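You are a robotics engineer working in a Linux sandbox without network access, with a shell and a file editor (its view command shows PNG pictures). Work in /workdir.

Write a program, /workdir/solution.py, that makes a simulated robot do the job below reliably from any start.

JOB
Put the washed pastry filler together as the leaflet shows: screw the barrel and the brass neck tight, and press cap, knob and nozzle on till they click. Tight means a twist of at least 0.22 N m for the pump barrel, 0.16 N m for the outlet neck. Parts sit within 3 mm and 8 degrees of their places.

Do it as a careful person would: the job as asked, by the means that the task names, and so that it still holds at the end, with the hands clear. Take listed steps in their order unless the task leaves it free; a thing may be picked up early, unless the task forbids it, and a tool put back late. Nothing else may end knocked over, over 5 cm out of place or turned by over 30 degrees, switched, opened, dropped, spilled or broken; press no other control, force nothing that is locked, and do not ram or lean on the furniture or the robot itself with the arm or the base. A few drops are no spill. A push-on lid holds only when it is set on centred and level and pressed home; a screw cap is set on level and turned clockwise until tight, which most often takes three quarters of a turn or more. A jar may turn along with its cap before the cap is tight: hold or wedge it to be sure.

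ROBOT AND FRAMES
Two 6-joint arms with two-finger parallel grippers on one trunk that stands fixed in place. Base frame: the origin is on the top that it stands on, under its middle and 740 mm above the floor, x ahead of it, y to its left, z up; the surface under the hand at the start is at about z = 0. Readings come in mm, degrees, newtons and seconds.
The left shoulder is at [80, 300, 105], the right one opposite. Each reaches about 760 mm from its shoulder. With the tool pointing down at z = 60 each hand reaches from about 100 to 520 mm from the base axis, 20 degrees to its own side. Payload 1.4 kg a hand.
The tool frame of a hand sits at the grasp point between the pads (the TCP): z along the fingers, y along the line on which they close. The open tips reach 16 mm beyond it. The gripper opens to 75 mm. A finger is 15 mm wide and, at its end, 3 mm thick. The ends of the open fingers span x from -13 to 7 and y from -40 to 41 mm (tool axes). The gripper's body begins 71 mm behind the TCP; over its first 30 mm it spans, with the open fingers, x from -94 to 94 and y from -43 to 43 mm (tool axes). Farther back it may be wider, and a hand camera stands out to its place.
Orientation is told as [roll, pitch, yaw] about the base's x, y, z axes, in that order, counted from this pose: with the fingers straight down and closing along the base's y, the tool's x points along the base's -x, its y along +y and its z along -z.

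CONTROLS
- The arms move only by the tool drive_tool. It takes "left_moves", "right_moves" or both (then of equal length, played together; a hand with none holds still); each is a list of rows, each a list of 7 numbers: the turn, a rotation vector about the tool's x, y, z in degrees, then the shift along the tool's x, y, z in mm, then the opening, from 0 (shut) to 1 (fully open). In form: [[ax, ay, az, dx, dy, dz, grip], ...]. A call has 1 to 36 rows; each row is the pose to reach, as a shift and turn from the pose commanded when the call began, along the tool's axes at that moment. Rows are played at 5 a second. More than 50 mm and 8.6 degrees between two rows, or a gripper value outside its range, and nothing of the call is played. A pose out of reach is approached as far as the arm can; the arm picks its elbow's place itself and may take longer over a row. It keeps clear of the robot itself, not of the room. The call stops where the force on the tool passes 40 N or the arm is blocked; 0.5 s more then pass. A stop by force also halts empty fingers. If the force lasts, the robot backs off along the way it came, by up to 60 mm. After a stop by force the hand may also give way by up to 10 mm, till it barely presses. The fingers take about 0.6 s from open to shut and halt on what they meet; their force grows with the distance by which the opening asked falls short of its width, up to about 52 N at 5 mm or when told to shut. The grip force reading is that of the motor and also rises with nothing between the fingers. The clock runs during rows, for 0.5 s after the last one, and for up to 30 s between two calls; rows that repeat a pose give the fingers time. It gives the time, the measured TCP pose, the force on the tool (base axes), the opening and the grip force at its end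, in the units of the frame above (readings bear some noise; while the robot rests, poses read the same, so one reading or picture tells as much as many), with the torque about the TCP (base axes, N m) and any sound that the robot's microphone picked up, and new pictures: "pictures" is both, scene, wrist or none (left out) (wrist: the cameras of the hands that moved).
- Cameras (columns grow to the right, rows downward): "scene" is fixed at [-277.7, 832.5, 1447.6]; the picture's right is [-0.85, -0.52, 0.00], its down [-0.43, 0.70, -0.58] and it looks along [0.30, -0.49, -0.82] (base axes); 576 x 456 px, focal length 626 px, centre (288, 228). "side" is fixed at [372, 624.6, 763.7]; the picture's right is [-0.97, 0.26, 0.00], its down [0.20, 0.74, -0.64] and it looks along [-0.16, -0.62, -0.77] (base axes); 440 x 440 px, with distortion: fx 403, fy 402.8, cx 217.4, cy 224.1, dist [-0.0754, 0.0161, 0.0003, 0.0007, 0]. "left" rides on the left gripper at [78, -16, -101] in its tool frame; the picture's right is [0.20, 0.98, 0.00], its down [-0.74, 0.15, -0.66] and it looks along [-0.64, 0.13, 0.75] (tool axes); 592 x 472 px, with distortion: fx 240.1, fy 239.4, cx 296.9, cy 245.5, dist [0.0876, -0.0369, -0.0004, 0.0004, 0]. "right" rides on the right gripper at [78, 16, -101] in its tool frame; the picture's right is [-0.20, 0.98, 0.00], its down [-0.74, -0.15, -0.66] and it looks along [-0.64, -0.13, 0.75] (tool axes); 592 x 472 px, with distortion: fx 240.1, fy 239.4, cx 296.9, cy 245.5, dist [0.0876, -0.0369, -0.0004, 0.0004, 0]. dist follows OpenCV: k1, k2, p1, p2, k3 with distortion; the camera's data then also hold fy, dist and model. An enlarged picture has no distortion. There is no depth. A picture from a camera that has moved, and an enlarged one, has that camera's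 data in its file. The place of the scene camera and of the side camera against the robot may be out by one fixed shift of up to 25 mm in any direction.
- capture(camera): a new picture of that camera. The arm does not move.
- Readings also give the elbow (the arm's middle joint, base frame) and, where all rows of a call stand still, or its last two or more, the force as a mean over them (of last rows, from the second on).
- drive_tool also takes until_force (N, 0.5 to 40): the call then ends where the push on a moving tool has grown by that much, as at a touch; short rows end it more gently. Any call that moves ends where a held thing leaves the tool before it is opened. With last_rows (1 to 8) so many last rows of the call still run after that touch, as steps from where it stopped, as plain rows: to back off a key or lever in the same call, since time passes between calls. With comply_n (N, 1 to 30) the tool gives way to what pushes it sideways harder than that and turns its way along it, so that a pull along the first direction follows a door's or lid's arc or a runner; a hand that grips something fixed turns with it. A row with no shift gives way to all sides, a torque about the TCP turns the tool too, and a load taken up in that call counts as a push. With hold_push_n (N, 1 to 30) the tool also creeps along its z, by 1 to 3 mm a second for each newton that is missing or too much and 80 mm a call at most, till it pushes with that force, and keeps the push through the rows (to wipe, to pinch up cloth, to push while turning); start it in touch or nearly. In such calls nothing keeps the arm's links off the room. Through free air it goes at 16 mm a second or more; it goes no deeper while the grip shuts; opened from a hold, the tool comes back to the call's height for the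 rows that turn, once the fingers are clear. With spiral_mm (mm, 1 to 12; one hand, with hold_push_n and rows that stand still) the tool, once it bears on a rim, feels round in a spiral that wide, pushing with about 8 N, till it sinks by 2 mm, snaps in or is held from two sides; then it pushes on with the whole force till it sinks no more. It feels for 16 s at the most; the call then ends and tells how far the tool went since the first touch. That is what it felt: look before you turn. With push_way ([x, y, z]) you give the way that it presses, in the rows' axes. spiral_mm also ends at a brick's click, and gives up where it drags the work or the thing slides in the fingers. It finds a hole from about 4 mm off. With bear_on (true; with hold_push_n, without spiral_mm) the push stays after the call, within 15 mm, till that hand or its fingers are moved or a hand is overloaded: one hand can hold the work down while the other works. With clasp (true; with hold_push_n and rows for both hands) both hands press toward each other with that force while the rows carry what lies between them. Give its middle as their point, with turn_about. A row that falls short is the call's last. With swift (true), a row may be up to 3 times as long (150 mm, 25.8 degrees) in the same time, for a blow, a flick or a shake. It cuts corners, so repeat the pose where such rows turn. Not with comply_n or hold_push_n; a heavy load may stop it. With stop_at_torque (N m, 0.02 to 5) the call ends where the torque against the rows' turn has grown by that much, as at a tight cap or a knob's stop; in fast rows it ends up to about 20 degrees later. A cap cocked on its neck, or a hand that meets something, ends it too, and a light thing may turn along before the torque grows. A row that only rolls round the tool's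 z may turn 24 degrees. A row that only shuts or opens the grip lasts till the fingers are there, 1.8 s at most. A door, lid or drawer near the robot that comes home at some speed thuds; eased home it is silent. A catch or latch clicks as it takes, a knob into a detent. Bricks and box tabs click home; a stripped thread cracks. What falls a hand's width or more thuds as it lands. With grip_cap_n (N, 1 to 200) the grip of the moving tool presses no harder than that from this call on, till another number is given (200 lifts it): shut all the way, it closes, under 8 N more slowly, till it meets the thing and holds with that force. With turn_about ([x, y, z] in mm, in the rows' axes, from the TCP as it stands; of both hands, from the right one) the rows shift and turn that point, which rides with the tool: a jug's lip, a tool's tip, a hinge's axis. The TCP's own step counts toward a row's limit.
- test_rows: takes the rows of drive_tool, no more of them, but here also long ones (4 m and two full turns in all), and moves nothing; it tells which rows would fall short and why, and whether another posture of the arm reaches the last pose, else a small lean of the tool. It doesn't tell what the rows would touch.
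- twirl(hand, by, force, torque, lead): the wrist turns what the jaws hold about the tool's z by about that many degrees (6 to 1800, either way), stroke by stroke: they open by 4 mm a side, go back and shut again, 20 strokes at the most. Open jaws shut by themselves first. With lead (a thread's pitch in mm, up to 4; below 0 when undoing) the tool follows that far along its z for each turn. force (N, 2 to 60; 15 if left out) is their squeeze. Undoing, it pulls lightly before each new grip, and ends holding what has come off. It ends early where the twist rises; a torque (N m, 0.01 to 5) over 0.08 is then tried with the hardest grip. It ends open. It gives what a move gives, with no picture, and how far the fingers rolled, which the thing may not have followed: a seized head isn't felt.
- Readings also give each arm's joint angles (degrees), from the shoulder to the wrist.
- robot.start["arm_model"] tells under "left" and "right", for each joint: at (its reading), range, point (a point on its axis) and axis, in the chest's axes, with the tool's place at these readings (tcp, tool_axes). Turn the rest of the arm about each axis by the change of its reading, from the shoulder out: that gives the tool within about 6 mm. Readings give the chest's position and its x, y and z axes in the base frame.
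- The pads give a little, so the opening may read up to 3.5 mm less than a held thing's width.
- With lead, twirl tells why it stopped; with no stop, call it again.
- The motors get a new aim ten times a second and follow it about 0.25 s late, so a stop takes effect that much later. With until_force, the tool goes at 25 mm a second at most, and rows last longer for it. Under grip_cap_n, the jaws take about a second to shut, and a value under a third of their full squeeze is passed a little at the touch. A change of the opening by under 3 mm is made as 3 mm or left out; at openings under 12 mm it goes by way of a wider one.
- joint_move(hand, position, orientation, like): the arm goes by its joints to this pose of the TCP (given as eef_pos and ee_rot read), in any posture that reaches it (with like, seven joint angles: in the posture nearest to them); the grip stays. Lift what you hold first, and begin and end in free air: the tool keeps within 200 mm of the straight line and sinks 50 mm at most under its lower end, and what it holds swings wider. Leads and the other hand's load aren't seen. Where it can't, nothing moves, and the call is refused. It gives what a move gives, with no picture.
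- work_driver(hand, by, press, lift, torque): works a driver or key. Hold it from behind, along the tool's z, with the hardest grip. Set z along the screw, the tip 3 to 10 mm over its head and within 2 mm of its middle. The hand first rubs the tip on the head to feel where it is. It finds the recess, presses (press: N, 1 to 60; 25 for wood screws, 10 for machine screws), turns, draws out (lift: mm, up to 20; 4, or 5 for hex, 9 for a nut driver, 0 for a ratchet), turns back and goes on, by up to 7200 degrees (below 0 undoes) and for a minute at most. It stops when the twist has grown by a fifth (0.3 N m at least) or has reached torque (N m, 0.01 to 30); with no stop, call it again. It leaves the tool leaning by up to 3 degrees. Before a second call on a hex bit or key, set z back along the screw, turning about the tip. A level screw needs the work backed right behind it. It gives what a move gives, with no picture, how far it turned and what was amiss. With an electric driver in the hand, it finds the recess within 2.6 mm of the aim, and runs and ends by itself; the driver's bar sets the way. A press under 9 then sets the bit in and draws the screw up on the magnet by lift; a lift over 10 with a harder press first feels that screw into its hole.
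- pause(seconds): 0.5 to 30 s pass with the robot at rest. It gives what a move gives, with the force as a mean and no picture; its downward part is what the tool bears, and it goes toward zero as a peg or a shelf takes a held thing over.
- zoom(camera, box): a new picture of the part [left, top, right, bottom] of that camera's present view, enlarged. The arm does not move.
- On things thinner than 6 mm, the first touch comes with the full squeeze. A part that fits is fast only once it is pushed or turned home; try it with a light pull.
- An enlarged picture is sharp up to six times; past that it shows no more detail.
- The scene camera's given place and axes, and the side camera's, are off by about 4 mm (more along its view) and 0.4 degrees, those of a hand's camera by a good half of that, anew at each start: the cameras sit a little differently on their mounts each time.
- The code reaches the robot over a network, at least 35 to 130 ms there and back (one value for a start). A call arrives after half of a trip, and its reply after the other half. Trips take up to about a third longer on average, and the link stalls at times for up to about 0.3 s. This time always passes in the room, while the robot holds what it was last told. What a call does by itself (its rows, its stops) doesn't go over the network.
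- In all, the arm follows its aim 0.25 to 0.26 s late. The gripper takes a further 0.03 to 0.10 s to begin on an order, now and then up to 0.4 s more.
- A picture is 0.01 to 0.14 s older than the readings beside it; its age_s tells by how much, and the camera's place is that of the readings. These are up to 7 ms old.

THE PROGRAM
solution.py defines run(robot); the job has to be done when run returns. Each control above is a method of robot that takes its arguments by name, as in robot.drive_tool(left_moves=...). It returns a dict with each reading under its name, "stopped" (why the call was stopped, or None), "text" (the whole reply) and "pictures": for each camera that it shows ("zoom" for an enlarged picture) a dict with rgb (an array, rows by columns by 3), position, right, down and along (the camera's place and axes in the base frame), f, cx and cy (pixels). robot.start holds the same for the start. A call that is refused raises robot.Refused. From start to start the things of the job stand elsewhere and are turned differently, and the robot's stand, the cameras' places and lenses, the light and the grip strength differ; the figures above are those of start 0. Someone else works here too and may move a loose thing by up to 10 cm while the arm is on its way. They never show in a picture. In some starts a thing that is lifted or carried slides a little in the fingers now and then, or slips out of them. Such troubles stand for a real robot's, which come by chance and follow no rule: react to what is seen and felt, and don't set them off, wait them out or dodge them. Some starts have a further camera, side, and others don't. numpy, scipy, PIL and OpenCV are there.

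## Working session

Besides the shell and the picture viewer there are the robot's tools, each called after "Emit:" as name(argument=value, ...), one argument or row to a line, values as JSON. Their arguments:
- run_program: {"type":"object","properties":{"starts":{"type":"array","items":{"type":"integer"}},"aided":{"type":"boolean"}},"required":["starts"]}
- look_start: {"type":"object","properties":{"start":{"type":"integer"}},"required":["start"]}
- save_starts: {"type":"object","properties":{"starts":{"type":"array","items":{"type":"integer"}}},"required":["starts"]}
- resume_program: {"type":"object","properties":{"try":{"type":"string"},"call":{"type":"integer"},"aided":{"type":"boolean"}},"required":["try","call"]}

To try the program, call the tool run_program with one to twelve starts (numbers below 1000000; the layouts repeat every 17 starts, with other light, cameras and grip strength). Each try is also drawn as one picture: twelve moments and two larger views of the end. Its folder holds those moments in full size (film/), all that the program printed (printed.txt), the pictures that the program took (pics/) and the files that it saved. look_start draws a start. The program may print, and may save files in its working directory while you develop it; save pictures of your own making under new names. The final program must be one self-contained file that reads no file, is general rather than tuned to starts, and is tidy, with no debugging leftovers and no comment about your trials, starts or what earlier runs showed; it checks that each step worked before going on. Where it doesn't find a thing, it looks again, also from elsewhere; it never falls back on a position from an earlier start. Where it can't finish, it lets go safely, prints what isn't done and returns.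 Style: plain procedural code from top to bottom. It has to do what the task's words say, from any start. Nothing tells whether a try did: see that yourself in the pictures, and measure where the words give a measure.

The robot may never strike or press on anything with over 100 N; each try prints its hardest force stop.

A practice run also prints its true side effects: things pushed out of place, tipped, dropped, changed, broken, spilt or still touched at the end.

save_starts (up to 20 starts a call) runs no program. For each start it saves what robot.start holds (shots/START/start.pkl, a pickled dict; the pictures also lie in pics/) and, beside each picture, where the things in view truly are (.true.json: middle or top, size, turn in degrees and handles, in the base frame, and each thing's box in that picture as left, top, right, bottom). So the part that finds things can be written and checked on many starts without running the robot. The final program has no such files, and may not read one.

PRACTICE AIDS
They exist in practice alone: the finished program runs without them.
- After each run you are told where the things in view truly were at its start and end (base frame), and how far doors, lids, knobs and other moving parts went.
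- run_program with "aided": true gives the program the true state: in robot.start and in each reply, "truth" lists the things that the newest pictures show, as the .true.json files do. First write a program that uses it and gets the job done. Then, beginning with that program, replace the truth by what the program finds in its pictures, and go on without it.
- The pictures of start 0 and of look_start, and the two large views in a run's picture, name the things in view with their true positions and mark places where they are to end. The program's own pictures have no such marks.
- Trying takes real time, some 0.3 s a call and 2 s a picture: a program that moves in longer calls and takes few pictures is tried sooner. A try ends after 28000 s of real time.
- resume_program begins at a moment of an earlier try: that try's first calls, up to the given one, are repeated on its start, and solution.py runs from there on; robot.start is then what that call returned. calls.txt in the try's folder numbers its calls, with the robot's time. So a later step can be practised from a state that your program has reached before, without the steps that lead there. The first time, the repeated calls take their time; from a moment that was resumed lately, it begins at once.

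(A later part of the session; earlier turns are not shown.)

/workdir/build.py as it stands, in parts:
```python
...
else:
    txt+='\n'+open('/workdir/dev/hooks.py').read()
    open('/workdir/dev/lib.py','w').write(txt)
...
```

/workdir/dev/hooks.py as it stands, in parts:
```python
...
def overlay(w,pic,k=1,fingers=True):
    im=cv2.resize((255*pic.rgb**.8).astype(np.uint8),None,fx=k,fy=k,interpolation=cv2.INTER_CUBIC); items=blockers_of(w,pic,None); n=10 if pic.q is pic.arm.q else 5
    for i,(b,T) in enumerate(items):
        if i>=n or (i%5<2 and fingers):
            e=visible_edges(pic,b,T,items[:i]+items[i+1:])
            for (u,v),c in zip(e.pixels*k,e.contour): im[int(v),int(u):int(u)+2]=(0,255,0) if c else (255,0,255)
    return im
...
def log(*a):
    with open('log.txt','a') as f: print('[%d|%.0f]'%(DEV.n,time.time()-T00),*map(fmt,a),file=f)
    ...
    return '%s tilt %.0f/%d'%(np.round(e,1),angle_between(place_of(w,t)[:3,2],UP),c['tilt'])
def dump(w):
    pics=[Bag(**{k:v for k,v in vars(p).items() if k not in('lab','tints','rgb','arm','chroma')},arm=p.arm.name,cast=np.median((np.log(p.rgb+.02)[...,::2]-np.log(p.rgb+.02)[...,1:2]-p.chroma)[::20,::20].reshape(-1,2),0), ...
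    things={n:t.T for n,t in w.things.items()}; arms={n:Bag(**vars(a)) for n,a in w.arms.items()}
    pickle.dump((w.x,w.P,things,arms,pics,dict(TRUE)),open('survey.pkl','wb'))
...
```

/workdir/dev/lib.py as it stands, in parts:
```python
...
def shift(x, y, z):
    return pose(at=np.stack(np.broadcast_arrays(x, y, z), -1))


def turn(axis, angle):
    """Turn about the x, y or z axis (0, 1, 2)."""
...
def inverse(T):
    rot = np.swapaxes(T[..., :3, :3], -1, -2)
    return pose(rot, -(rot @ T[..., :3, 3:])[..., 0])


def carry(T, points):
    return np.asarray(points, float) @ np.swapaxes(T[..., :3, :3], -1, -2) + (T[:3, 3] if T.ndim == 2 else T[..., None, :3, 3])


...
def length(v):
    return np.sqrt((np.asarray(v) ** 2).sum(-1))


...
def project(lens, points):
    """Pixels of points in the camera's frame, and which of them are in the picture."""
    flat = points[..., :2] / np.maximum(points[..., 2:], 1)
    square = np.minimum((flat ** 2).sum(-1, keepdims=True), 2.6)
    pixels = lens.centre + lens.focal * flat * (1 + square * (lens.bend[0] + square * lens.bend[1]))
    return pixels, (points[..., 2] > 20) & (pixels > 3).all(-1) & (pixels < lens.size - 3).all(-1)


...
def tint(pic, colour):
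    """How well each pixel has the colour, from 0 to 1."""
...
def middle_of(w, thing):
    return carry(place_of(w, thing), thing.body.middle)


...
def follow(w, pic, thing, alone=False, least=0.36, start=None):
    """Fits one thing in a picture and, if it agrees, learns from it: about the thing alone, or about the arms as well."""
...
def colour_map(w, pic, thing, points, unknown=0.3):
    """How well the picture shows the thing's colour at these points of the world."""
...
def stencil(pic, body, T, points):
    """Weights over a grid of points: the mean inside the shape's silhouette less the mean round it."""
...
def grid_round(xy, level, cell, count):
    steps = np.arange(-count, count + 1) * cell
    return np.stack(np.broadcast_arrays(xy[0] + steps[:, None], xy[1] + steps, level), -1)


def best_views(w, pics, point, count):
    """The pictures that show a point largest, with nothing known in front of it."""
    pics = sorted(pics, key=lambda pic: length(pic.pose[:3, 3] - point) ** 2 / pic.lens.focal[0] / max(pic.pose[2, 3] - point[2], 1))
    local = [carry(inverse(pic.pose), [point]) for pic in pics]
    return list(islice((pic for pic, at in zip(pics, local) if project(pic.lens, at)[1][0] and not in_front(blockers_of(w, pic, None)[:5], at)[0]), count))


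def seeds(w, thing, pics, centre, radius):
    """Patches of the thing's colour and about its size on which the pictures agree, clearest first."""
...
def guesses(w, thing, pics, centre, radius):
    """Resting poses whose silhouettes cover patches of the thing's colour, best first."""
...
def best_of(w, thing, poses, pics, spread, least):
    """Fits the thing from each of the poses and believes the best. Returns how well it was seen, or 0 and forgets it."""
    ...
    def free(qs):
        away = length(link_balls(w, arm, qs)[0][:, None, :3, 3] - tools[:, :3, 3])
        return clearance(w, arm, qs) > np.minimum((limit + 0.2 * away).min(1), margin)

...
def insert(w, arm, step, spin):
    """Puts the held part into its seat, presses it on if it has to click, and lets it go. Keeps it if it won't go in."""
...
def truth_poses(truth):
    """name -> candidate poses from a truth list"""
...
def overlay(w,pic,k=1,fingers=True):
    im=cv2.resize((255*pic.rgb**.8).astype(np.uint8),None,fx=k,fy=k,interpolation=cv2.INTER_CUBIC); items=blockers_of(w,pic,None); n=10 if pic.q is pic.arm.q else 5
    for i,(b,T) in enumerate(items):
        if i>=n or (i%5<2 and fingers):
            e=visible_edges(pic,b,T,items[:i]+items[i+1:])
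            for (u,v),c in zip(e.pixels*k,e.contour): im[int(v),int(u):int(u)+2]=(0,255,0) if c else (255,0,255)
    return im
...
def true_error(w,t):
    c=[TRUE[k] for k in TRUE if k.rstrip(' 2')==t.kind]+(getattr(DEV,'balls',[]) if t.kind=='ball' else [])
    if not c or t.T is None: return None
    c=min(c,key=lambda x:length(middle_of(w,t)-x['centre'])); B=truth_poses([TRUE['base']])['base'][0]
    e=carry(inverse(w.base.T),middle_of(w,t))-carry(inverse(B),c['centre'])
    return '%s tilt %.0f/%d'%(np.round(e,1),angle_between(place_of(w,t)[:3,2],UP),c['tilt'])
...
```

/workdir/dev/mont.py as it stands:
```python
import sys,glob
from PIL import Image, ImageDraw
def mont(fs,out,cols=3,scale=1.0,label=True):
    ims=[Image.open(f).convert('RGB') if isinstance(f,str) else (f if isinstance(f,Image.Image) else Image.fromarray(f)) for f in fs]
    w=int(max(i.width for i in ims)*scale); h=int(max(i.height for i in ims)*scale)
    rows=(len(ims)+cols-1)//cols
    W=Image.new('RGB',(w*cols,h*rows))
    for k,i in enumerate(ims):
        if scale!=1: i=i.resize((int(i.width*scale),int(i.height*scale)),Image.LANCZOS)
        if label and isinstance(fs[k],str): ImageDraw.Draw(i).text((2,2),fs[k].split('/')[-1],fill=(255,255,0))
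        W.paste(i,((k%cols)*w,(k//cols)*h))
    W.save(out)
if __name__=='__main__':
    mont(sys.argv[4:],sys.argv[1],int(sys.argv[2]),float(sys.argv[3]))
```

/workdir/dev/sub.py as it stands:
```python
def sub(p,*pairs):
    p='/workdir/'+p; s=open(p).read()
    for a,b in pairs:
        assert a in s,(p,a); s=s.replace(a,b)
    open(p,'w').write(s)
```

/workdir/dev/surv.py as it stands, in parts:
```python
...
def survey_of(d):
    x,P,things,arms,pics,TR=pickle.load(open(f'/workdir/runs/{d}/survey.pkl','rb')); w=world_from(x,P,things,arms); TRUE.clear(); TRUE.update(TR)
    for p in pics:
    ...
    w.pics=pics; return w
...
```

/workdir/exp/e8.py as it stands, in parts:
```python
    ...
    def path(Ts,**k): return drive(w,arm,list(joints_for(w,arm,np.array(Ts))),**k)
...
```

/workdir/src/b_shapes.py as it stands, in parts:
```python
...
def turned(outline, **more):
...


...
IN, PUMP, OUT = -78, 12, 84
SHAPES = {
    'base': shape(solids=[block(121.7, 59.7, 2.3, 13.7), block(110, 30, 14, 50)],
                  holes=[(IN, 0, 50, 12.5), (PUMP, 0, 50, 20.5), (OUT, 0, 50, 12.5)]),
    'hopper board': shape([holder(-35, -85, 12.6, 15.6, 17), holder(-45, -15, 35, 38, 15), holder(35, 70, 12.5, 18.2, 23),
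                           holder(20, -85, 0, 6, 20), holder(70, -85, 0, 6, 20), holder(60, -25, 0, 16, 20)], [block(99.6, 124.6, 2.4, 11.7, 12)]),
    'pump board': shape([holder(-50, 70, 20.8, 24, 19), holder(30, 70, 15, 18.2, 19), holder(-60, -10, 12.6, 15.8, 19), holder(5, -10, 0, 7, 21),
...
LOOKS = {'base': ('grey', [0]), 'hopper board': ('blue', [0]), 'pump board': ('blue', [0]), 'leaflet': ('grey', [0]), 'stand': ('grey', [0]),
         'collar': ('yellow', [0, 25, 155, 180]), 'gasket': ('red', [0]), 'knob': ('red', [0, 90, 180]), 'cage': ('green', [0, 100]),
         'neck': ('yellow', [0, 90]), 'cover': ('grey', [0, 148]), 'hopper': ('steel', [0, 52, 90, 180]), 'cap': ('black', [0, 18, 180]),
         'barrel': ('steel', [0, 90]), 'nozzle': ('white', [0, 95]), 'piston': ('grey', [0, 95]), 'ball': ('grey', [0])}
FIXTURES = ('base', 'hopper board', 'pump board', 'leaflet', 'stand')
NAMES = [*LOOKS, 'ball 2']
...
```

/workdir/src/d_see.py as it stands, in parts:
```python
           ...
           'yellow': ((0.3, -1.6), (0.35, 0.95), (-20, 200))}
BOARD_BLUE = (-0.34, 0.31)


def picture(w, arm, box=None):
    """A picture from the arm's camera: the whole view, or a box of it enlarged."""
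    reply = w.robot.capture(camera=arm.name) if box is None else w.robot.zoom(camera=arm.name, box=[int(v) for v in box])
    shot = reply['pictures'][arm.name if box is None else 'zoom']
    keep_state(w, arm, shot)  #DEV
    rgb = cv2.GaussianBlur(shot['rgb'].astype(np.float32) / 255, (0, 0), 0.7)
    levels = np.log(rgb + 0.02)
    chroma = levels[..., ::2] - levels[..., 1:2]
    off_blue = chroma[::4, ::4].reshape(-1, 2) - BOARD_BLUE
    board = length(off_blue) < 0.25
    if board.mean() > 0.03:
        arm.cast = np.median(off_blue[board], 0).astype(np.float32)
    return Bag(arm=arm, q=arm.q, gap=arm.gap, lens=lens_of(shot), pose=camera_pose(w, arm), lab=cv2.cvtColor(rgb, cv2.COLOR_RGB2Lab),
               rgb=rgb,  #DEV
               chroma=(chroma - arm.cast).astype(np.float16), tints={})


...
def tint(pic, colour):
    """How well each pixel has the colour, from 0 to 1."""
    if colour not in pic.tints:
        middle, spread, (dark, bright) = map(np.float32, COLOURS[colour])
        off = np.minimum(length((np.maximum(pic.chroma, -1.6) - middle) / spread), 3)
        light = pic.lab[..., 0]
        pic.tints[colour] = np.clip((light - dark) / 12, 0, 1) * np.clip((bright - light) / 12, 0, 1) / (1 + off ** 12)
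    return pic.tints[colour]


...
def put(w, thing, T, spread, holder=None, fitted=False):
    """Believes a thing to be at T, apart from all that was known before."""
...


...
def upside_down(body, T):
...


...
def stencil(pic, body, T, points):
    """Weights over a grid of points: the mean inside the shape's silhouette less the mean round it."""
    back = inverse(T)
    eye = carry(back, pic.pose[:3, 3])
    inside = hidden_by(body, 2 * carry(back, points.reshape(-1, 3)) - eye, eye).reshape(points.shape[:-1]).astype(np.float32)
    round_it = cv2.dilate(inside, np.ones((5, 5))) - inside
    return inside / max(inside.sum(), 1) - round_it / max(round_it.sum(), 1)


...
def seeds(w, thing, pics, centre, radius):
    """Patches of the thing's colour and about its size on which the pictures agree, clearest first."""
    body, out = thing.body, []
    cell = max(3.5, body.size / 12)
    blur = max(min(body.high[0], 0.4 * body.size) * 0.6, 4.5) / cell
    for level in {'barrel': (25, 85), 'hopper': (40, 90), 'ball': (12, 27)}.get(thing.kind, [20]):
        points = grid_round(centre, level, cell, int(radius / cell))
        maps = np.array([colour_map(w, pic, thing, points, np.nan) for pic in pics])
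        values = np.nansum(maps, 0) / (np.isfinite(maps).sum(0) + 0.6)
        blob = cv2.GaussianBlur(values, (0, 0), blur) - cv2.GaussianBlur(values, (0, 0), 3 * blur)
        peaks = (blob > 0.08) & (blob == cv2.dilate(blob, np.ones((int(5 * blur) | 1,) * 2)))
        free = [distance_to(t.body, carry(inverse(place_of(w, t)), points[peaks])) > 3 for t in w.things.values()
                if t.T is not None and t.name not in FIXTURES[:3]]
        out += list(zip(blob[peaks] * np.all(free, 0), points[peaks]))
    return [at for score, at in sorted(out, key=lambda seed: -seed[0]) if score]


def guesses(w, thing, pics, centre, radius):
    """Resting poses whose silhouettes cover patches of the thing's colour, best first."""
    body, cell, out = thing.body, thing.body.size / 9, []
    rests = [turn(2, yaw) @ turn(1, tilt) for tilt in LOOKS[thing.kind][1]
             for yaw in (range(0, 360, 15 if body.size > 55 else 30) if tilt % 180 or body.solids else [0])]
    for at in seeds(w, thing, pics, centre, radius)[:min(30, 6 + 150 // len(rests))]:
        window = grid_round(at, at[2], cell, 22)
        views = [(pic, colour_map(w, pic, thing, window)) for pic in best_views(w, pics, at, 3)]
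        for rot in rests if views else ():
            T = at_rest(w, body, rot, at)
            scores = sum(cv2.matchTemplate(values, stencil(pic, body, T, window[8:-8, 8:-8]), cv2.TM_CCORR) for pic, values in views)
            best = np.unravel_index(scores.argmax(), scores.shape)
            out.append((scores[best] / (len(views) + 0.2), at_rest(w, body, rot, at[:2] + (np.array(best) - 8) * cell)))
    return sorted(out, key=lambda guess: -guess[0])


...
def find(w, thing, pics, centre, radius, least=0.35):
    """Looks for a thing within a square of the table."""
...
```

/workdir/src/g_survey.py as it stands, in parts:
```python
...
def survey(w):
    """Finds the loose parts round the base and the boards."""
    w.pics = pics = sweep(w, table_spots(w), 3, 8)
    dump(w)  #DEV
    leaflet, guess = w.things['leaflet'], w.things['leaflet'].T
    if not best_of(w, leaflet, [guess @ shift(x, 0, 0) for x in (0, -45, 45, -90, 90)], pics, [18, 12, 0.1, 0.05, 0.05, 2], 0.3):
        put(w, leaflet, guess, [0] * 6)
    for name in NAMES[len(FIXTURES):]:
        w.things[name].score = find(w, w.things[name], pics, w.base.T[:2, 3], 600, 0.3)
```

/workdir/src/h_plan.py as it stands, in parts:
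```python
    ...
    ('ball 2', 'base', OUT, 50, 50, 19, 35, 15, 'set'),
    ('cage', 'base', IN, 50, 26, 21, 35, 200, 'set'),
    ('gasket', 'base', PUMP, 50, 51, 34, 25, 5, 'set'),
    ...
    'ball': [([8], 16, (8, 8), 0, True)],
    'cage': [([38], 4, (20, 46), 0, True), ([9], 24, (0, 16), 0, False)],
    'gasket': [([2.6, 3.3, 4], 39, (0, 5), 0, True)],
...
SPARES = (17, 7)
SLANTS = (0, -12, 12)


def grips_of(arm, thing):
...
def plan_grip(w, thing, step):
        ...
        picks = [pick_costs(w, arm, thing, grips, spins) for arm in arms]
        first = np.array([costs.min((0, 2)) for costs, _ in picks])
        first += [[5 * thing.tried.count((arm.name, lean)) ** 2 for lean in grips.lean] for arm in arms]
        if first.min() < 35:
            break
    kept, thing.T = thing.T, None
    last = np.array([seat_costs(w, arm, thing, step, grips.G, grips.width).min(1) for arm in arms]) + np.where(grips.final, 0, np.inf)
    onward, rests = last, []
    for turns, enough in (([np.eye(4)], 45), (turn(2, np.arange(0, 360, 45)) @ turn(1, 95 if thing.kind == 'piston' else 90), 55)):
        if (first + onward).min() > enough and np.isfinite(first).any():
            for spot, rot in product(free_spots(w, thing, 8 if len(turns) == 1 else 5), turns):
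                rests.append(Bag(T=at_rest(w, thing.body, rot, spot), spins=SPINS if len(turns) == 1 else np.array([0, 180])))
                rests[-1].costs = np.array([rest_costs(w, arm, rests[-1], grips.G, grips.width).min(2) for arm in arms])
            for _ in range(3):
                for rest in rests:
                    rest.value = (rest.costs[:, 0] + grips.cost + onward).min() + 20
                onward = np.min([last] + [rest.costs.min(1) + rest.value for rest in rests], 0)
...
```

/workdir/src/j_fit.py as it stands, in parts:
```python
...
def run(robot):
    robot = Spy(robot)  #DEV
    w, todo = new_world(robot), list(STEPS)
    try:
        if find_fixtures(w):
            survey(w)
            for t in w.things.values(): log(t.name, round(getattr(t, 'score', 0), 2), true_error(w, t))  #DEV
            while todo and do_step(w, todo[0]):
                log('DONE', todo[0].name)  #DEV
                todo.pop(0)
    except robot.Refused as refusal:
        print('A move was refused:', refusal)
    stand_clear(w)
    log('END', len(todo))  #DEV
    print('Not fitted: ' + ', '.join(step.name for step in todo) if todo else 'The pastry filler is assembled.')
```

```bash
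cd /workdir; ls runs/023_start0/ov | tail -22 | tr '\n' ' '; python3 dev/mont.py /tmp/m.png 3 0.8 runs/023_start0/ov/189* runs/023_start0/ov/196* runs/023_start6/ov/189* runs/023_start6/ov/196* runs/023_start6/ov/204_gasket_i1* $(ls runs/023_start1/ov/*gasket* | tail -1); for s in 1 5; do sed -n '/DONE cage/,/DONE gasket/p' runs/023_start$s/log.txt | cut -c1-150; done;  sed -n '/gasket held/,/true/p;' runs/023_start0/log.txt | head -3; grep -B9 "gasket held" runs/023_start[06]/log.txt | grep reach
```

```text
153_cage.jpg 157_cage.jpg 159_cage.jpg 162_cage.jpg 167_cage.jpg 171_gasket_i0.jpg 171_gasket_i1.jpg 174_gasket.jpg 177_gasket.jpg 184_gasket.jpg 187_gasket.jpg 189_gasket.jpg 196_gasket.jpg 198_gasket.jpg 200_gasket.jpg 202_gasket.jpg 204_gasket.jpg 206_gasket.jpg 208_gasket.jpg 210_gasket.jpg 212_gasket.jpg 214_gasket.jpg [170|463] DONE cage
[170|463] == CP 170 gasket 
[174|472] inspect gasket 0 0.82 [-0.4  0.2 -1.1] tilt 0/0
[174|472] plan gasket left lean 0 G [-1.0 0.0 17.3] first 16.47 last 6.00 onward 6.00 0
[177|484]   see gasket (0.89 0.87 0.68 [-0.3 -1.0 0.6 -0.0 0.1 -0.1]) 1 [ 0.5 -0.1 -0.6] tilt 0/0
[178|485]    reach [0.66 0.43 0.02]
[179|488]    reach [0.47 0.68 0.11]
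[180|489]   see gasket (0.88 0.87 0.20 [-0.20 -0.07 0.03 -0.02 -0.04 -0.01]) 1 [ 0.5 -0.2 -0.6] tilt 0/0
[181|491]    reach [-0.12 0.06 -0.86]
[181|491]   close gasket [-0.12 0.07 0.86 -0.12 0.00 -0.34]
[182|495]   gap 38.40 39
[184|501]   see gasket (0.71 0.90 1.70 [0.1 -0.2 2.1 1.3 -0.9 0.0]) 1 [-0.8 -0.3 -0.6] tilt 2/2
[186|514]    reach [0.09 0.41 -0.75]
[187|515]   see gasket (0.82 0.90 0.66 [0.26 -0.25 0.49 -0.09 -0.44 -0.00]) 1 [ 0.2 -0.1  0.2] tilt 0/1
[187|516]   over seat [-0.41 -0.69 -0.39 -0.34 -0.20 -0.37]
[188|519]    reach [-1.4 0.5 1.0]
[189|523]    reach [-1.3 0.4 0.8]
[190|524]   see gasket (0.82 0.90 0.31 [0.18 -0.15 0.29 -0.14 -0.30 0.00]) 1 [ 0.4  0.2 -0.2] tilt 1/1
[190|524]   over seat [1.1 -1.5 1.3 -0.5 -0.4 -0.5]
[191|528]    reach [-2.1 0.7 2.4]
[192|531]    reach [-1.8 0.6 2.1]
[193|534]    reach [-1.7 0.5 1.9]
[194|537]    reach [-2.4 0.5 1.7]
[194|537] == CP 194 gasket held 306
[195|541]   down 52.22 [0.6 1.8 27.0]
[199|556]   see gasket (0.28 1 5.72 [0.2 -1.2 2.1 -0.3 0.2 0.0]) 2 [ 0.4  1.3 -6.4] tilt 0/25
[199|557]   true 36.02 [343 204  45] yaw 130 tilt 25 (31.00 58.00)
[199|557] DONE gasket
[188|532] DONE cage
[188|532] == CP 188 gasket 
[192|541] inspect gasket 0 0.85 [-0.8 -0.3 -0.8] tilt 0/0
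[192|541] plan gasket left lean 0 G [-1.0 0.0 17.3] first 16.35 last 6.16 onward 6.16 0
[195|551]   see gasket (0.92 0.87 0.18 [-0.49 0.30 -0.14 0.11 0.49 0.01]) 1 [-1.1 -0.7 -0.9] tilt 0/0
[196|553]    reach [0.55 0.26 0.15]
[197|555]    reach [-0.84 0.12 -0.58]
[198|556]   see gasket (0.91 0.88 0.02 [-0.01 0.07 -0.03 0.02 0.03 0.01]) 1 [-1.1 -0.8 -0.9] tilt 0/0
[199|559]    reach [0.02 0.43 0.62]
[199|559]   close gasket [-0.43 -0.01 -0.62 -0.04 -0.07 -0.48]
[200|562]   gap 37.90 39
[202|567]   see gasket (0.82 0.89 2.66 [-0.1 0.5 1.7 0.7 2.7 -0.0]) 1 [-0.9  0.2 -0.3] tilt 3/3
[204|576]    reach [1.6 -0.8 0.7]
[205|578]    reach [0.40 0.14 -0.60]
[206|580]   see gasket (0.84 0.89 0.73 [0.10 -0.23 0.38 -0.31 0.52 -0.01]) 1 [-0.3  0.1  0.3] tilt 1/1
[206|580]   over seat [-0.36 -0.03 -0.29 -0.45 0.42 -0.44]
[207|582]    reach [-0.9 1.7 -0.5]
[208|584]    reach [-0.3 1.3 -0.6]
[209|586]   see gasket (0.86 0.90 0.19 [0.05 -0.12 0.16 -0.19 0.21 -0.01]) 1 [-0.  -0.4  1. ] tilt 1/1
[209|586]   over seat [-1.9 -0.8 -0.6 -0.4 0.5 -0.2]
[210|588]    reach [0.0 1.1 -0.1]
[211|590]    reach [0.01 0.81 -0.25]
[212|593]    reach [0.15 -0.12 -0.11]
[212|593] == CP 212 gasket held 348
[213|595]   down 51.94 [-3.0 1.2 -1.0]
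[217|607]   see gasket (0.72 1 0.05 [0.02 0.06 0.01 0.01 -0.10 0.00]) 3 [0.2 0.4 0.4] tilt 0/0
[217|607]   true 34.73 [345 203  37] yaw 177 tilt 0 (34.00 39.00)
[217|607] DONE gasket
[191|575] == CP 191 gasket held 198
[192|578]   down 52.35 [1.2 -5.0 6.2]
[196|589]   see gasket (0.44 1 0.52 [0.03 0.02 0.29 0.53 -0.14 -0.00]) 3 [-1.2  0.9 -2. ] tilt 1/22
runs/023_start0/log.txt-[186|561]    reach [-0.08 -0.33 0.51]
runs/023_start0/log.txt-[188|565]    reach [-0.8 0.3 -1.0]
runs/023_start0/log.txt-[190|569]    reach [-0.32 -0.62 0.74]
runs/023_start0/log.txt-[191|575]    reach [0.23 0.34 0.34]
runs/023_start6/log.txt-[184|503]    reach [-0.4 1.5 -1.3]
runs/023_start6/log.txt-[185|505]    reach [-0.3 -0.6 -1.9]
runs/023_start6/log.txt-[187|510]    reach [-1.7 1.8 -0.8]
runs/023_start6/log.txt-[188|512]    reach [-0.17 -0.53 -0.71]
runs/023_start6/log.txt-[190|517]    reach [0.03 -0.35 0.27]
```

View /tmp/m.png

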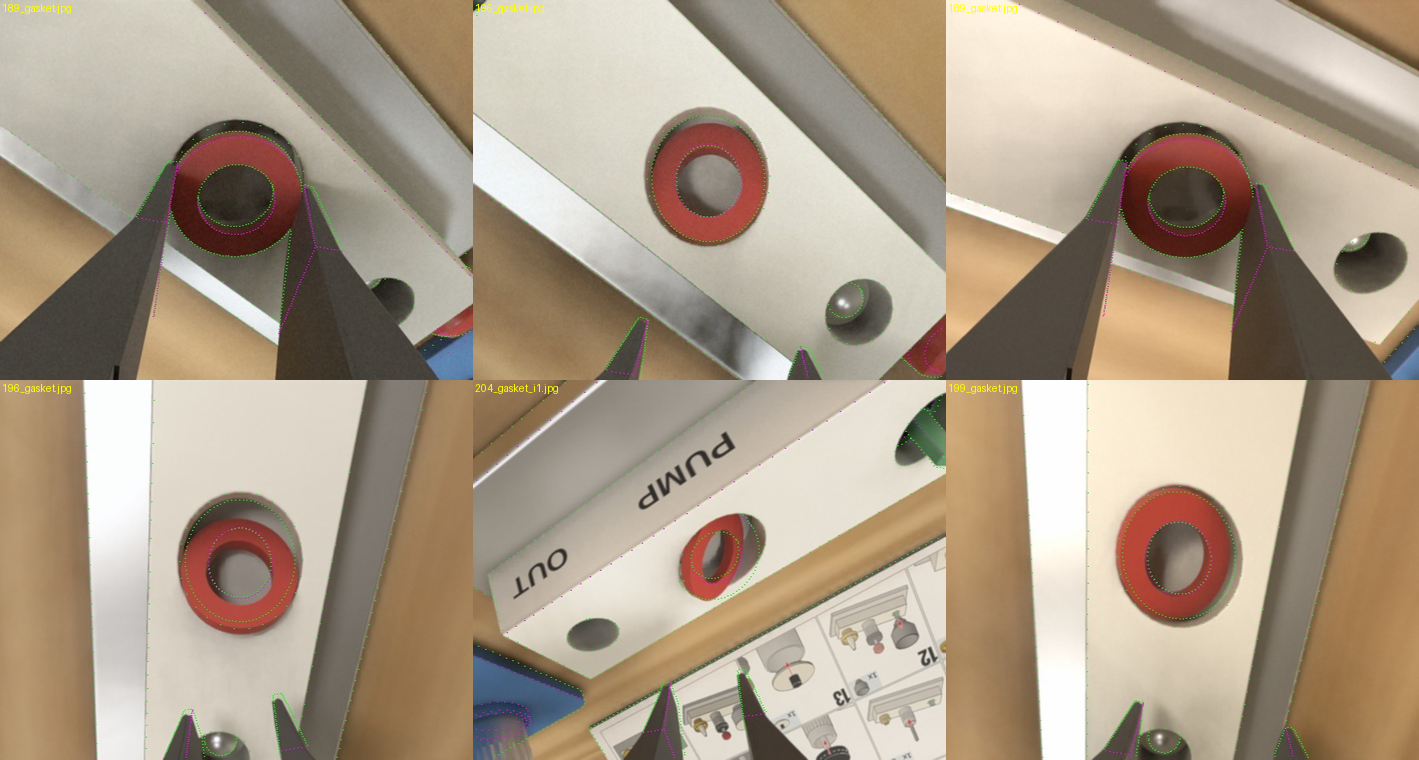

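```bash
cd /workdir; ls runs/023_start2/ov | grep cage_i | tr '\n' ' '; python3 - <<'E'
import cv2,glob,numpy as np
fs=sorted(glob.glob('/workdir/runs/023_start2/ov/*cage_i*'))[:6]+sorted(glob.glob('/workdir/runs/023_start4/ov/*cage_i*'))[:6]
ims=[cv2.resize(cv2.imread(f)[136:336,196:396],None,fx=1.2,fy=1.2) for f in fs]
cv2.imwrite('/tmp/m.png',np.vstack([np.hstack(ims[:6]),np.hstack(ims[6:])]))
E
cat dev/surv.py; for s in 0 1 2 4 6; do sed -n '10,22p' runs/023_start$s/log.txt | awk '{$1="";printf "%s;",$0}' | sed 's/  */ /g'; echo; done
```

```text
141_cage_i0.jpg 141_cage_i1.jpg 167_cage_i0.jpg 167_cage_i1.jpg 177_cage_i0.jpg 199_cage_i0.jpg 199_cage_i1.jpg 222_cage_i0.jpg 222_cage_i1.jpg 247_cage_i0.jpg 247_cage_i1.jpg 271_cage_i0.jpg 271_cage_i1.jpg 292_cage_i0.jpg 292_cage_i1.jpg 317_cage_i0.jpg 317_cage_i1.jpg 336_cage_i0.jpg 336_cage_i1.jpg from lib import *
from mont import mont
import glob
def world_from(x,P,things,arms):
    w=Bag(robot=None,arms=arms,things={},x=x,P=P)
    for i,name in enumerate(NAMES):
        kind=name.rstrip(' 2'); w.things[name]=Bag(name=name,kind=kind,body=SHAPES[kind],colour=LOOKS[kind][0],slots=np.arange(6)+72+6*i,T=things.get(name),holder=None,fitted=False,tried=[],fast=False)
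    w.base=w.things['base']; w.things['stand'].T=np.eye(4)
    n=72+6*len(NAMES); w.x=np.r_[x,np.zeros(n-len(x))]; w.P=np.pad(P,(0,n-len(P))); return w
def survey_of(d):
    x,P,things,arms,pics,TR=pickle.load(open(f'/workdir/runs/{d}/survey.pkl','rb')); w=world_from(x,P,things,arms); TRUE.clear(); TRUE.update(TR)
    for p in pics:
        p.rgb=cv2.imdecode(p.png,1).astype(np.float32)/255; p.lab=cv2.cvtColor(p.rgb,cv2.COLOR_RGB2Lab); p.tints={}; l=np.log(p.rgb+.02); p.chroma=(l[...,::2]-l[...,1:2]-getattr(p,'cast',0)).astype(np.float16); p.arm=arms[p.arm]; p.q=p.q.copy()
    w.pics=pics; return w
def state(d,n):
    x,P,things,arms,an,shot,TR=pickle.load(open(f'/workdir/runs/{d}/st/%03d.pkl'%n,'rb')); w=world_from(x,P,{k:v['T'] for k,v in things.items()},arms); TRUE.clear(); TRUE.update(TR)
    for k,v in things.items(): w.things[k].holder=arms.get(v['holder']); w.things[k].fitted=v['fitted']
    for a in arms.values(): a.load=w.things.get(a.load)
    shot=dict(shot,rgb=cv2.imdecode(shot['rgb'],1)); w.robot=Bag(capture=lambda camera:{'pictures':{camera:shot}})
    return w,picture(w,arms[an])
 collar 0.57 [ 4.3 2.6 -0.5] tilt 0/0; gasket 0.77 [-0.8 -0.6 -2. ] tilt 1/0; knob 0.63 [ 1. 0.6 -0.4] tilt 3/124; cage 0.64 [-0.2 1.3 -0. ] tilt 8/0; neck 0.64 [ 1.7 -0.3 -1.4] tilt 90/90; cover 0.82 [-0.8 -0.8 -4.5] tilt 0/0; hopper 0.65 [-0.4 -0.7 0. ] tilt 0/0; cap 0.72 [ 3.5 2.2 -1.4] tilt 0/0; barrel 0.50 [ 1.3 0.3 -0.4] tilt 91/90; nozzle 0.78 [ 2.6 0.8 -0.8] tilt 100/101; piston 0.59 [ 4.4 2.1 -1.1] tilt 1/0; ball 0.64 [-0.3 -0.4 0.2] tilt 1/0; ball 2 0.57 [-0.4 0. -0.4] tilt 0/0;
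 collar 0.52 [0.3 0.9 0.6] tilt 155/0; gasket 0.70 [-1.6 -0.4 -2.1] tilt 2/0; knob 0.59 [1.7 0.6 1.1] tilt 73/0; cage 0.66 [-2.1 1. -1.6] tilt 0/0; neck 0.63 [ 0.5 0.7 -1.1] tilt 90/90; cover 0.84 [-2. 0.6 -5.2] tilt 1/0; hopper 0.49 [-0.4 -0.4 -0.3] tilt 1/0; cap 0.63 [0.6 1.6 0. ] tilt 1/0; barrel 0.58 [0.2 0.2 0.3] tilt 90/90; nozzle 0.79 [0.3 0.6 0.1] tilt 100/101; piston 0.69 [-0.1 1.7 -1.3] tilt 0/0; ball 0.60 [-0.1 -0.5 0.6] tilt 1/0; ball 2 0.36 [ 0.2 -1.5 -9.8] tilt 2/0;
 collar 0.58 [-0.7 -0.5 -0.2] tilt 2/0; gasket 0.66 [-0.1 0.1 -2.4] tilt 0/0; knob 0.66 [ 0.3 -0. -1.5] tilt 0/0; cage 0.71 [ 0.7 -0.8 1.7] tilt 97/98; neck 0.59 [-0.1 -1. -0.6] tilt 89/90; cover 0.79 [ 0.7 -0.5 -3.4] tilt 0/0; hopper 0.76 [ 0.8 0.8 -0.8] tilt 0/0; cap 0.50 [0.5 0.1 0.2] tilt 1/0; barrel 0.57 [ 0.7 0.7 -1.4] tilt 90/90; nozzle 0.81 [ 0.3 -1. 0.6] tilt 101/101; piston 0.51 [ 0.2 -0.4 0. ] tilt 89/90; ball 0.54 [-1.3 0.9 -1.9] tilt 1/0; ball 2 0.44 [ 1.2 -1.5 -4.5] tilt 1/0;
 collar 0.68 [ 4.3 2.4 -0.3] tilt 18/18; gasket 0.82 [-0.8 1. -2.5] tilt 2/0; knob 0.57 [ 4.9 2.7 -2.1] tilt 3/0; cage 0.77 [-1.7 0.2 -1.6] tilt 98/98; neck 0.63 [ 0.7 1.8 -2. ] tilt 89/90; cover 0.85 [-0.8 0.7 -3.8] tilt 0/0; hopper 0.71 [-0.3 0.2 -0.4] tilt 0/0; cap 0.67 [ 4.2 3. -1.1] tilt 3/0; barrel 0.68 [ 4.8 2.5 -3. ] tilt 90/90; nozzle 0.79 [0.5 0. 0.6] tilt 100/101; piston 0.57 [ 5. 3.2 -0.4] tilt 0/0; ball 0.70 [-0.6 -0.2 -0.8] tilt 0/0; ball 2 0.60 [-1.7 0.6 -2.9] tilt 0/0;
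 collar 0.75 [-0. 0.9 -0.2] tilt 15/15; gasket 0.69 [-0.3 0.8 -1.5] tilt 1/0; knob 0.64 [-0.1 0.4 -1.2] tilt 1/180; cage 0.65 [-2.2 -1.2 -0.9] tilt 0/0; neck 0.39 [ 2. 2.4 -0.7] tilt 89/90; cover 0.62 [-2. 2.5 -2.9] tilt 0/0; hopper 0.68 [-0.5 1.4 -0.9] tilt 0/0; cap 0.50 [-0. 1.3 1.5] tilt 1/0; barrel 0.39 [-849.3 81.8 -29.4] tilt 61/0; nozzle 0.81 [ 0.1 -0.4 0.6] tilt 101/101; piston 0.60 [ 0.1 0.4 -0.3] tilt 0/0; ball 0.59 [-0.5 1.5 -1.8] tilt 1/0; ball 2 0.46 [-2.5 3. -5.6] tilt 1/0;
```

View /tmp/m.png

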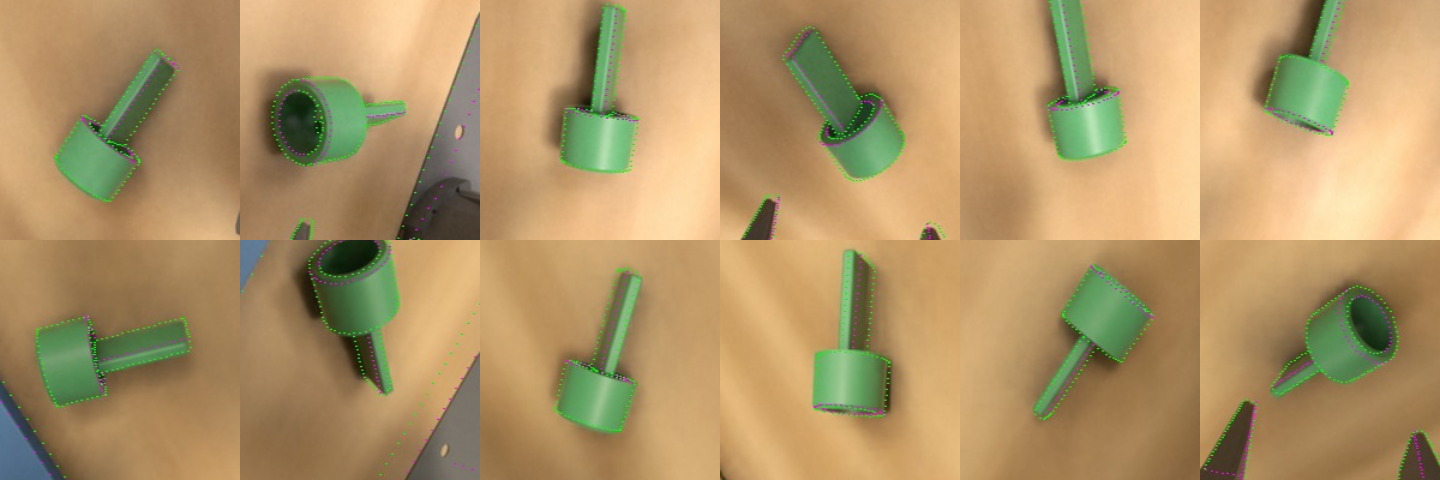

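```bash
cd /workdir; export OMP_NUM_THREADS=1 OPENBLAS_NUM_THREADS=1; cat > /tmp/t37.py <<'E'
import sys; sys.path.insert(0,'/workdir/dev')
from surv import *
def truepose(w,n):
    B=truth_poses([TRUE['base']])['base'][0]; return w.base.T@inverse(B)@truth_poses([TRUE[n]])[n][0]
if __name__=='__main__':
  ims=[]
  for d in ('023_start5','023_start6'):
    w=survey_of(d); t=w.things['barrel']; T=truepose(w,'barrel'); c=carry(T,t.body.middle); print(d,len(w.pics),c)
    sd=seeds(w,t,w.pics,w.base.T[:2,3],600); print(len(sd),[(i,s.round()) for i,s in enumerate(sd) if length(s[:2]-c[:2])<50])
    g=guesses(w,t,w.pics,w.base.T[:2,3],600); print([(i,round(s,2),carry(G,t.body.middle).round(),round(G[2,2],1)) for i,(s,G) in enumerate(g) if length(carry(G,t.body.middle)[:2]-c[:2])<40 or i<3][:8])
    print(best_of(w,t,[T],w.pics,[4,4,5,11,11,25],0.1),true_error(w,t))
    for p in best_views(w,w.pics,c,4):
        u,v=project(p.lens,carry(inverse(p.pose),c))[0].astype(int); im=np.pad(overlay(w,p),((90,90),(90,90),(0,0)))[v:v+180,u:u+180]; ti=np.pad(tint(p,'steel'),90)[v:v+180,u:u+180]
        ims.append(np.vstack([cv2.resize(im,None,fx=1,fy=1),(ti[...,None]*np.ones(3)*255).astype(np.uint8)]))
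  cv2.imwrite('/tmp/m.png',np.hstack(ims)[...,::-1])
E
python3 /tmp/t37.py
```

```text
023_start5 12 [414.38 -11.96  49.88]
77 [(16, array([410.,  -8.,  85.])), (27, array([431.,  -8.,  25.]))]
[(0, np.float32(0.47), array([400., 559.,  32.]), np.float64(0.0)), (1, np.float32(0.47), array([400., 559.,  32.]), np.float64(0.0)), (2, np.float32(0.46), array([406., 558.,  32.]), np.float64(0.0)), (87, np.float32(0.27), array([419., -13.,  50.]), np.float64(1.0)), (120, np.float32(0.22), array([429., -17.,  32.]), np.float64(0.0)), (121, np.float32(0.22), array([429., -17.,  32.]), np.float64(0.0)), (141, np.float32(0.2), array([415.,   6.,  32.]), np.float64(0.0)), (142, np.float32(0.2), array([415.,   6.,  32.]), np.float64(0.0))]
0.3623921060875766 [ 0.5  0.4 -5.8] tilt 2/0
023_start6 12 [ 422.   -296.49   49.95]
63 [(16, array([ 434., -299.,   25.])), (31, array([ 427., -306.,   85.]))]
[(0, np.float32(0.45), array([338., 244.,  32.]), np.float64(0.0)), (1, np.float32(0.45), array([338., 244.,  32.]), np.float64(0.0)), (2, np.float32(0.44), array([333., 239.,  32.]), np.float64(0.0)), (64, np.float32(0.27), array([ 420., -299.,   50.]), np.float64(1.0)), (159, np.float32(0.17), array([ 429., -317.,   32.]), np.float64(0.0)), (160, np.float32(0.17), array([ 429., -317.,   32.]), np.float64(0.0)), (161, np.float32(0.17), array([ 420., -299.,   32.]), np.float64(0.0)), (162, np.float32(0.17), array([ 420., -299.,   32.]), np.float64(0.0))]
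0.41953548371486776 [-0.5 -0.2 -1.8] tilt 2/0
```

View /tmp/m.png

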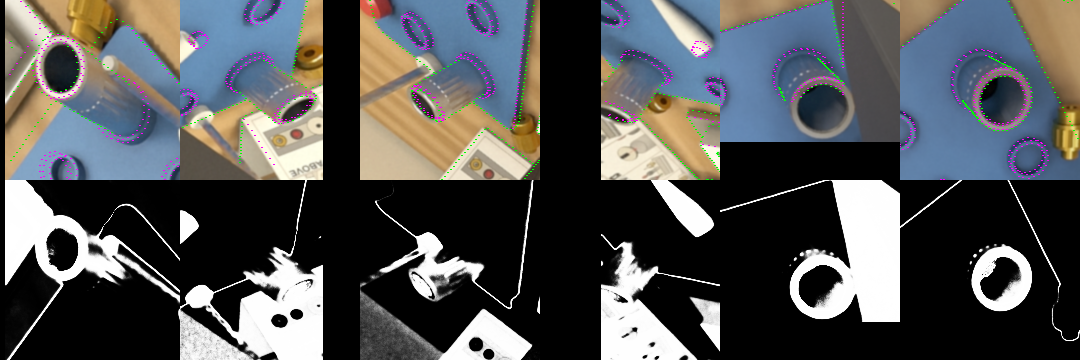

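```bash
cd /workdir; export OMP_NUM_THREADS=1 OPENBLAS_NUM_THREADS=1; ls runs/*/survey.pkl; cat > /tmp/e.py <<'E'
import sys; sys.path.insert(0,'/workdir/dev')
from sub import sub
sub('src/d_see.py',
('''round it."""
    back = inverse(T)
''','''round it."""
    if body is SHAPES['barrel'] and abs(T[2, 2]) > 0.9:
        body, T = BARREL_RIM, T if T[2, 2] > 0 else upside_down(body, T)
    back = inverse(T)
'''),
("BOARD_BLUE = (-0.34, 0.31)\n","BOARD_BLUE = (-0.34, 0.31)\n# A standing barrel mirrors the ground, so that only its rim shows the colour of steel.\nBARREL_RIM = turned([(14.5, 73), (20.5, 73), (20.5, 75), (14.5, 75)])\n"),
("""    if colour not in pic.tints:
""","""    if pic.colour != colour:
"""),
("""        pic.tints[colour] = np.clip(""","""        pic.colour = colour
        pic.tint = np.clip("""),
("    return pic.tints[colour]","    return pic.tint"),
("astype(np.float16), tints={})","astype(np.float16), colour=None)"),
("               rgb=rgb,  #DEV\n","               rgb8=(rgb * 255).round().astype(np.uint8),  #DEV\n"),
("""        out += list(zip(blob[peaks] * np.all(free, 0), points[peaks]))
""","""        if thing.name not in FIXTURES:
            free.append((np.abs(carry(inverse(w.base.T), points[peaks])[:, :2] - (0, -45)) < (510, 290)).all(1))
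        out += list(zip(blob[peaks] * np.all(free, 0), points[peaks]))
"""),
("[:min(30, 6 + 150 // len(rests))]","[:min(30, 6 + 150 // len(rests) + 12 * (thing.kind == 'barrel'))]"),
("'barrel': (25, 85)","'barrel': (25, 81)"))
sub('dev/hooks.py',
("im=cv2.resize((255*pic.rgb**.8)","im=cv2.resize((255*(pic.rgb8/255)**.8)"),
("""    pics=[Bag(**{k:v for k,v in vars(p).items() if k not in('lab','tints','rgb','arm','chroma')},arm=p.arm.name,cast=np.median((np.log(p.rgb+.02)[...,::2]-np.log(p.rgb+.02)[...,1:2]-p.chroma)[::20,::20].reshape(-1,2),0),png=cv2.imencode('.png',(p.rgb*255).round().astype(np.uint8))[1]) for p in w.pics]""",
"""    pics=[Bag(**{k:v for k,v in vars(p).items() if k not in('lab','tint','rgb8','arm','chroma')},arm=p.arm.name,cast=np.median((np.log(p.rgb8/255+.02)[...,::2]-np.log(p.rgb8/255+.02)[...,1:2]-p.chroma)[::20,::20].reshape(-1,2),0),png=cv2.imencode('.png',p.rgb8)[1]) for p in pics]"""),
("def dump(w):","def dump(w,pics):"))
sub('src/g_survey.py',("    w.pics = pics = sweep","    pics = sweep"),("dump(w)  #DEV","dump(w, pics)  #DEV"),
("        w.things[name].score = find(w, w.things[name], pics, w.base.T[:2, 3], 600, 0.3)","        score = find(w, w.things[name], pics, w.base.T[:2, 3], 600, 0.3)\n        log(name, score, true_error(w, w.things[name]))  #DEV"))
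sub('src/j_fit.py',("            for t in w.things.values(): log(t.name, round(getattr(t, 'score', 0), 2), true_error(w, t))  #DEV\n",""))
sub('dev/surv.py',("p.tints={};","p.colour=None; p.rgb8=cv2.imdecode(p.png,1);"))
sub('src/b_shapes.py',("'cage': ('green', [0, 100])","'cage': ('green', [0, 98])"),("'nozzle': ('white', [0, 95])","'nozzle': ('white', [0, 101])"),("'piston': ('grey', [0, 95])","'piston': ('grey', [0, 93])"))
sub('src/h_plan.py',("('cage', 'base', IN, 50, 26, 21, 35,","('cage', 'base', IN, 50, 28, 21, 60,"),("'cage': [([38], 4,","'cage': [([38, 32], 4,"),
("turn(1, 95 if thing.kind == 'piston' else 90), 55)","turn(1, LYING.get(thing.kind, 90)), 55)"),
("SLANTS = (0, -12, 12)\n","SLANTS = (0, -12, 12)\nLYING = {'cage': 98, 'piston': 95, 'nozzle': 101}\n"))
E
python3 /tmp/e.py; python3 build.py; cat > dev/resurvey.py <<'E'
import sys; sys.path.insert(0,'/workdir/dev')
from surv import *
for d in sys.argv[1:]:
    w=survey_of(d); t0=time.time(); leaflet=w.things['leaflet']; guess=leaflet.T; out=[]
    if not best_of(w, leaflet, [guess @ shift(x, 0, 0) for x in (0, -45, 45, -90, 90)], w.pics, [18, 12, 0.1, 0.05, 0.05, 2], 0.3): put(w, leaflet, guess, [0] * 6)
    for n in NAMES[5:]:
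        t=w.things[n]; s=find(w,t,w.pics,w.base.T[:2,3],600,0.3); e=true_error(w,t)
        if e:
            v=np.array(e[1:e.index(']')].split(),float); a,b=map(float,e.split()[-1].split('/')); bad=length(v)>9 or (abs(a-b)>20 and t.kind!='ball')
        out.append('%s %.2f%s'%(n[:4],s,' !!'+str(e) if not e or bad else ''))
    print(d,'%.0fs'%(time.time()-t0),*out,flush=True)
E
python3 dev/resurvey.py 023_start5 023_start0 023_start2 & python3 dev/resurvey.py 023_start6 023_start1 023_start4; wait
```

```text
runs/013_start14/survey.pkl
runs/013_start9/survey.pkl
runs/014_start3/survey.pkl
runs/023_start0/survey.pkl
runs/023_start1/survey.pkl
runs/023_start2/survey.pkl
runs/023_start4/survey.pkl
runs/023_start5/survey.pkl
runs/023_start6/survey.pkl
1792 lines
023_start6 17s coll 0.75 gask 0.69 knob 0.64 !![-0.1  0.3 -1.2] tilt 1/180 cage 0.65 neck 0.39 cove 0.62 hopp 0.68 cap 0.50 barr 0.59 nozz 0.81 pist 0.60 ball 0.59 ball 0.46
023_start5 19s coll 0.49 gask 0.68 knob 0.70 cage 0.61 neck 0.60 cove 0.80 hopp 0.67 cap 0.66 barr 0.00 !!None nozz 0.83 pist 0.47 ball 0.69 ball 0.31 !![-22.6 176.   -3.2] tilt 0/0
023_start1 18s coll 0.52 !![0.4 0.8 0.7] tilt 155/0 gask 0.70 knob 0.69 !![ 0.9  0.7 -0. ] tilt 180/0 cage 0.67 neck 0.63 cove 0.84 hopp 0.49 cap 0.63 barr 0.58 nozz 0.79 pist 0.69 ball 0.60 ball 0.35 !![ 0.6 -1.8 -9.4] tilt 1/0
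023_start0 19s coll 0.57 gask 0.77 knob 0.63 !![ 1.   0.6 -0.5] tilt 3/124 cage 0.64 neck 0.64 cove 0.82 hopp 0.65 cap 0.72 barr 0.50 nozz 0.78 pist 0.59 ball 0.64 ball 0.58
023_start4 20s coll 0.68 gask 0.82 knob 0.57 cage 0.77 neck 0.63 cove 0.85 hopp 0.71 cap 0.67 barr 0.68 nozz 0.79 pist 0.57 ball 0.70 ball 0.52
023_start2 21s coll 0.58 gask 0.66 knob 0.66 cage 0.71 neck 0.59 cove 0.79 hopp 0.76 cap 0.50 barr 0.53 nozz 0.81 pist 0.51 ball 0.54 ball 0.44
```

```bash
cd /workdir; export OMP_NUM_THREADS=1 OPENBLAS_NUM_THREADS=1; cat > /tmp/t38.py <<'E'
import sys; sys.path.insert(0,'/tmp')
from t37 import *
import lib
d=sys.argv[1]; w=survey_of(d)
for n in NAMES[5:NAMES.index('barrel')]: find(w,w.things[n],w.pics,w.base.T[:2,3],600,0.3)
t=w.things['barrel']; T=truepose(w,'barrel'); c=carry(T,t.body.middle); print(d,len(w.pics),c)
sd=seeds(w,t,w.pics,w.base.T[:2,3],600); print(len(sd),[(i,s.round()) for i,s in enumerate(sd) if length(s[:2]-c[:2])<50])
g=guesses(w,t,w.pics,w.base.T[:2,3],600)
for i,(s,G) in enumerate(g[:25]): print(i,round(s,2),carry(G,t.body.middle).round(),round(G[2,2],1))
ag=lib.agreement
def ag2(w,t,p): a=ag(w,t,p); print('  ag %.2f'%a,middle_of(w,t).round(),t.T[2,2].round(2)); return a
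lib.agreement=ag2
print(find(w,t,w.pics,w.base.T[:2,3],600,0.3))
print(best_of(w,t,[T],w.pics,[4,4,5,11,11,25],0.1),true_error(w,t))
for p in best_views(w,w.pics,c,4):
    f=follow(w,p,t,alone=True,least=2); at=middle_of(w,t); window=grid_round(at,at[2],t.body.size/9,14); print(f.match,f.share,(colour_map(w,p,t,window)*stencil(p,t.body,t.T,window)).sum())
E
python3 /tmp/t38.py 023_start5
```

```text
023_start5 12 [414.38 -11.96  49.88]
25 [(3, array([427., -22.,  81.])), (4, array([431.,  -8.,  25.]))]
0 0.58 [506. -56.  20.] 0.0
1 0.58 [506. -56.  20.] 0.0
2 0.37 [ -10. -229.   20.] 0.0
3 0.37 [ -10. -229.   20.] 0.0
4 0.37 [  -5. -229.   20.] 0.0
5 0.37 [  -5. -229.   20.] 0.0
6 0.37 [  -0. -220.   20.] 0.0
7 0.37 [  -0. -220.   20.] 0.0
8 0.35 [513.  11.  20.] 0.0
9 0.35 [513.  11.  20.] 0.0
10 0.35 [ -10. -229.   20.] 0.0
11 0.35 [ -10. -229.   20.] 0.0
12 0.33 [ -10. -215.   20.] 0.0
13 0.33 [ -10. -215.   20.] 0.0
14 0.31 [ 334. -103.   32.] 0.0
15 0.31 [ 334. -103.   32.] 0.0
16 0.31 [334. -98.  32.] 0.0
17 0.31 [334. -98.  32.] 0.0
18 0.29 [317. -98.  32.] 0.0
19 0.29 [317. -98.  32.] 0.0
20 0.28 [460. -76.  32.] 0.0
21 0.28 [460. -76.  32.] 0.0
22 0.28 [317. -98.  32.] 0.0
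23 0.28 [317. -98.  32.] 0.0
24 0.28 [   4. -229.   20.] 0.0
  ag 0.08 [505. -57.  18.] 0.05
  ag 0.07 [505. -57.  18.] 0.06
  ag 0.09 [500. -59.  20.] -0.08
  ag 0.08 [501. -59.  20.] -0.08
  ag 0.26 [ -10. -228.   19.] -0.03
  ag 0.26 [ -10. -228.   19.] -0.02
  ag 0.26 [ -10. -228.   20.] 0.02
  ag 0.26 [ -10. -228.   20.] 0.02
  ag 0.17 [  -5. -229.   20.] 0.0
  ag 0.16 [  -5. -229.   20.] 0.0
  ag 0.16 [  -5. -229.   20.] 0.0
  ag 0.16 [  -5. -229.   20.] 0.0
  ag 0.23 [  -0. -220.   20.] 0.0
  ag 0.17 [  -0. -220.   20.] 0.0
  ag 0.14 [510.  15.  19.] 0.02
  ag 0.13 [510.  15.  19.] 0.01
  ag 0.14 [512.  15.  21.] -0.06
  ag 0.14 [512.  16.  21.] -0.08
  ag 0.22 [ 342. -104.   35.] 0.0
  ag 0.19 [ 342. -104.   35.] 0.01
0
  ag 0.31 [415. -13.  44.] 1.0
  ag 0.31 [415. -12.  44.] 1.0
0.30783810321800864 [ 0.5  0.4 -5.8] tilt 2/0
0.6367559254431329 1 0.5138993
0.49540894481462566 0.9988565047133462 -0.06941657
0.46436150635456697 0.9989733377092946 -0.019679368
0.5629799254377842 0.681780069876402 -0.07062559
```

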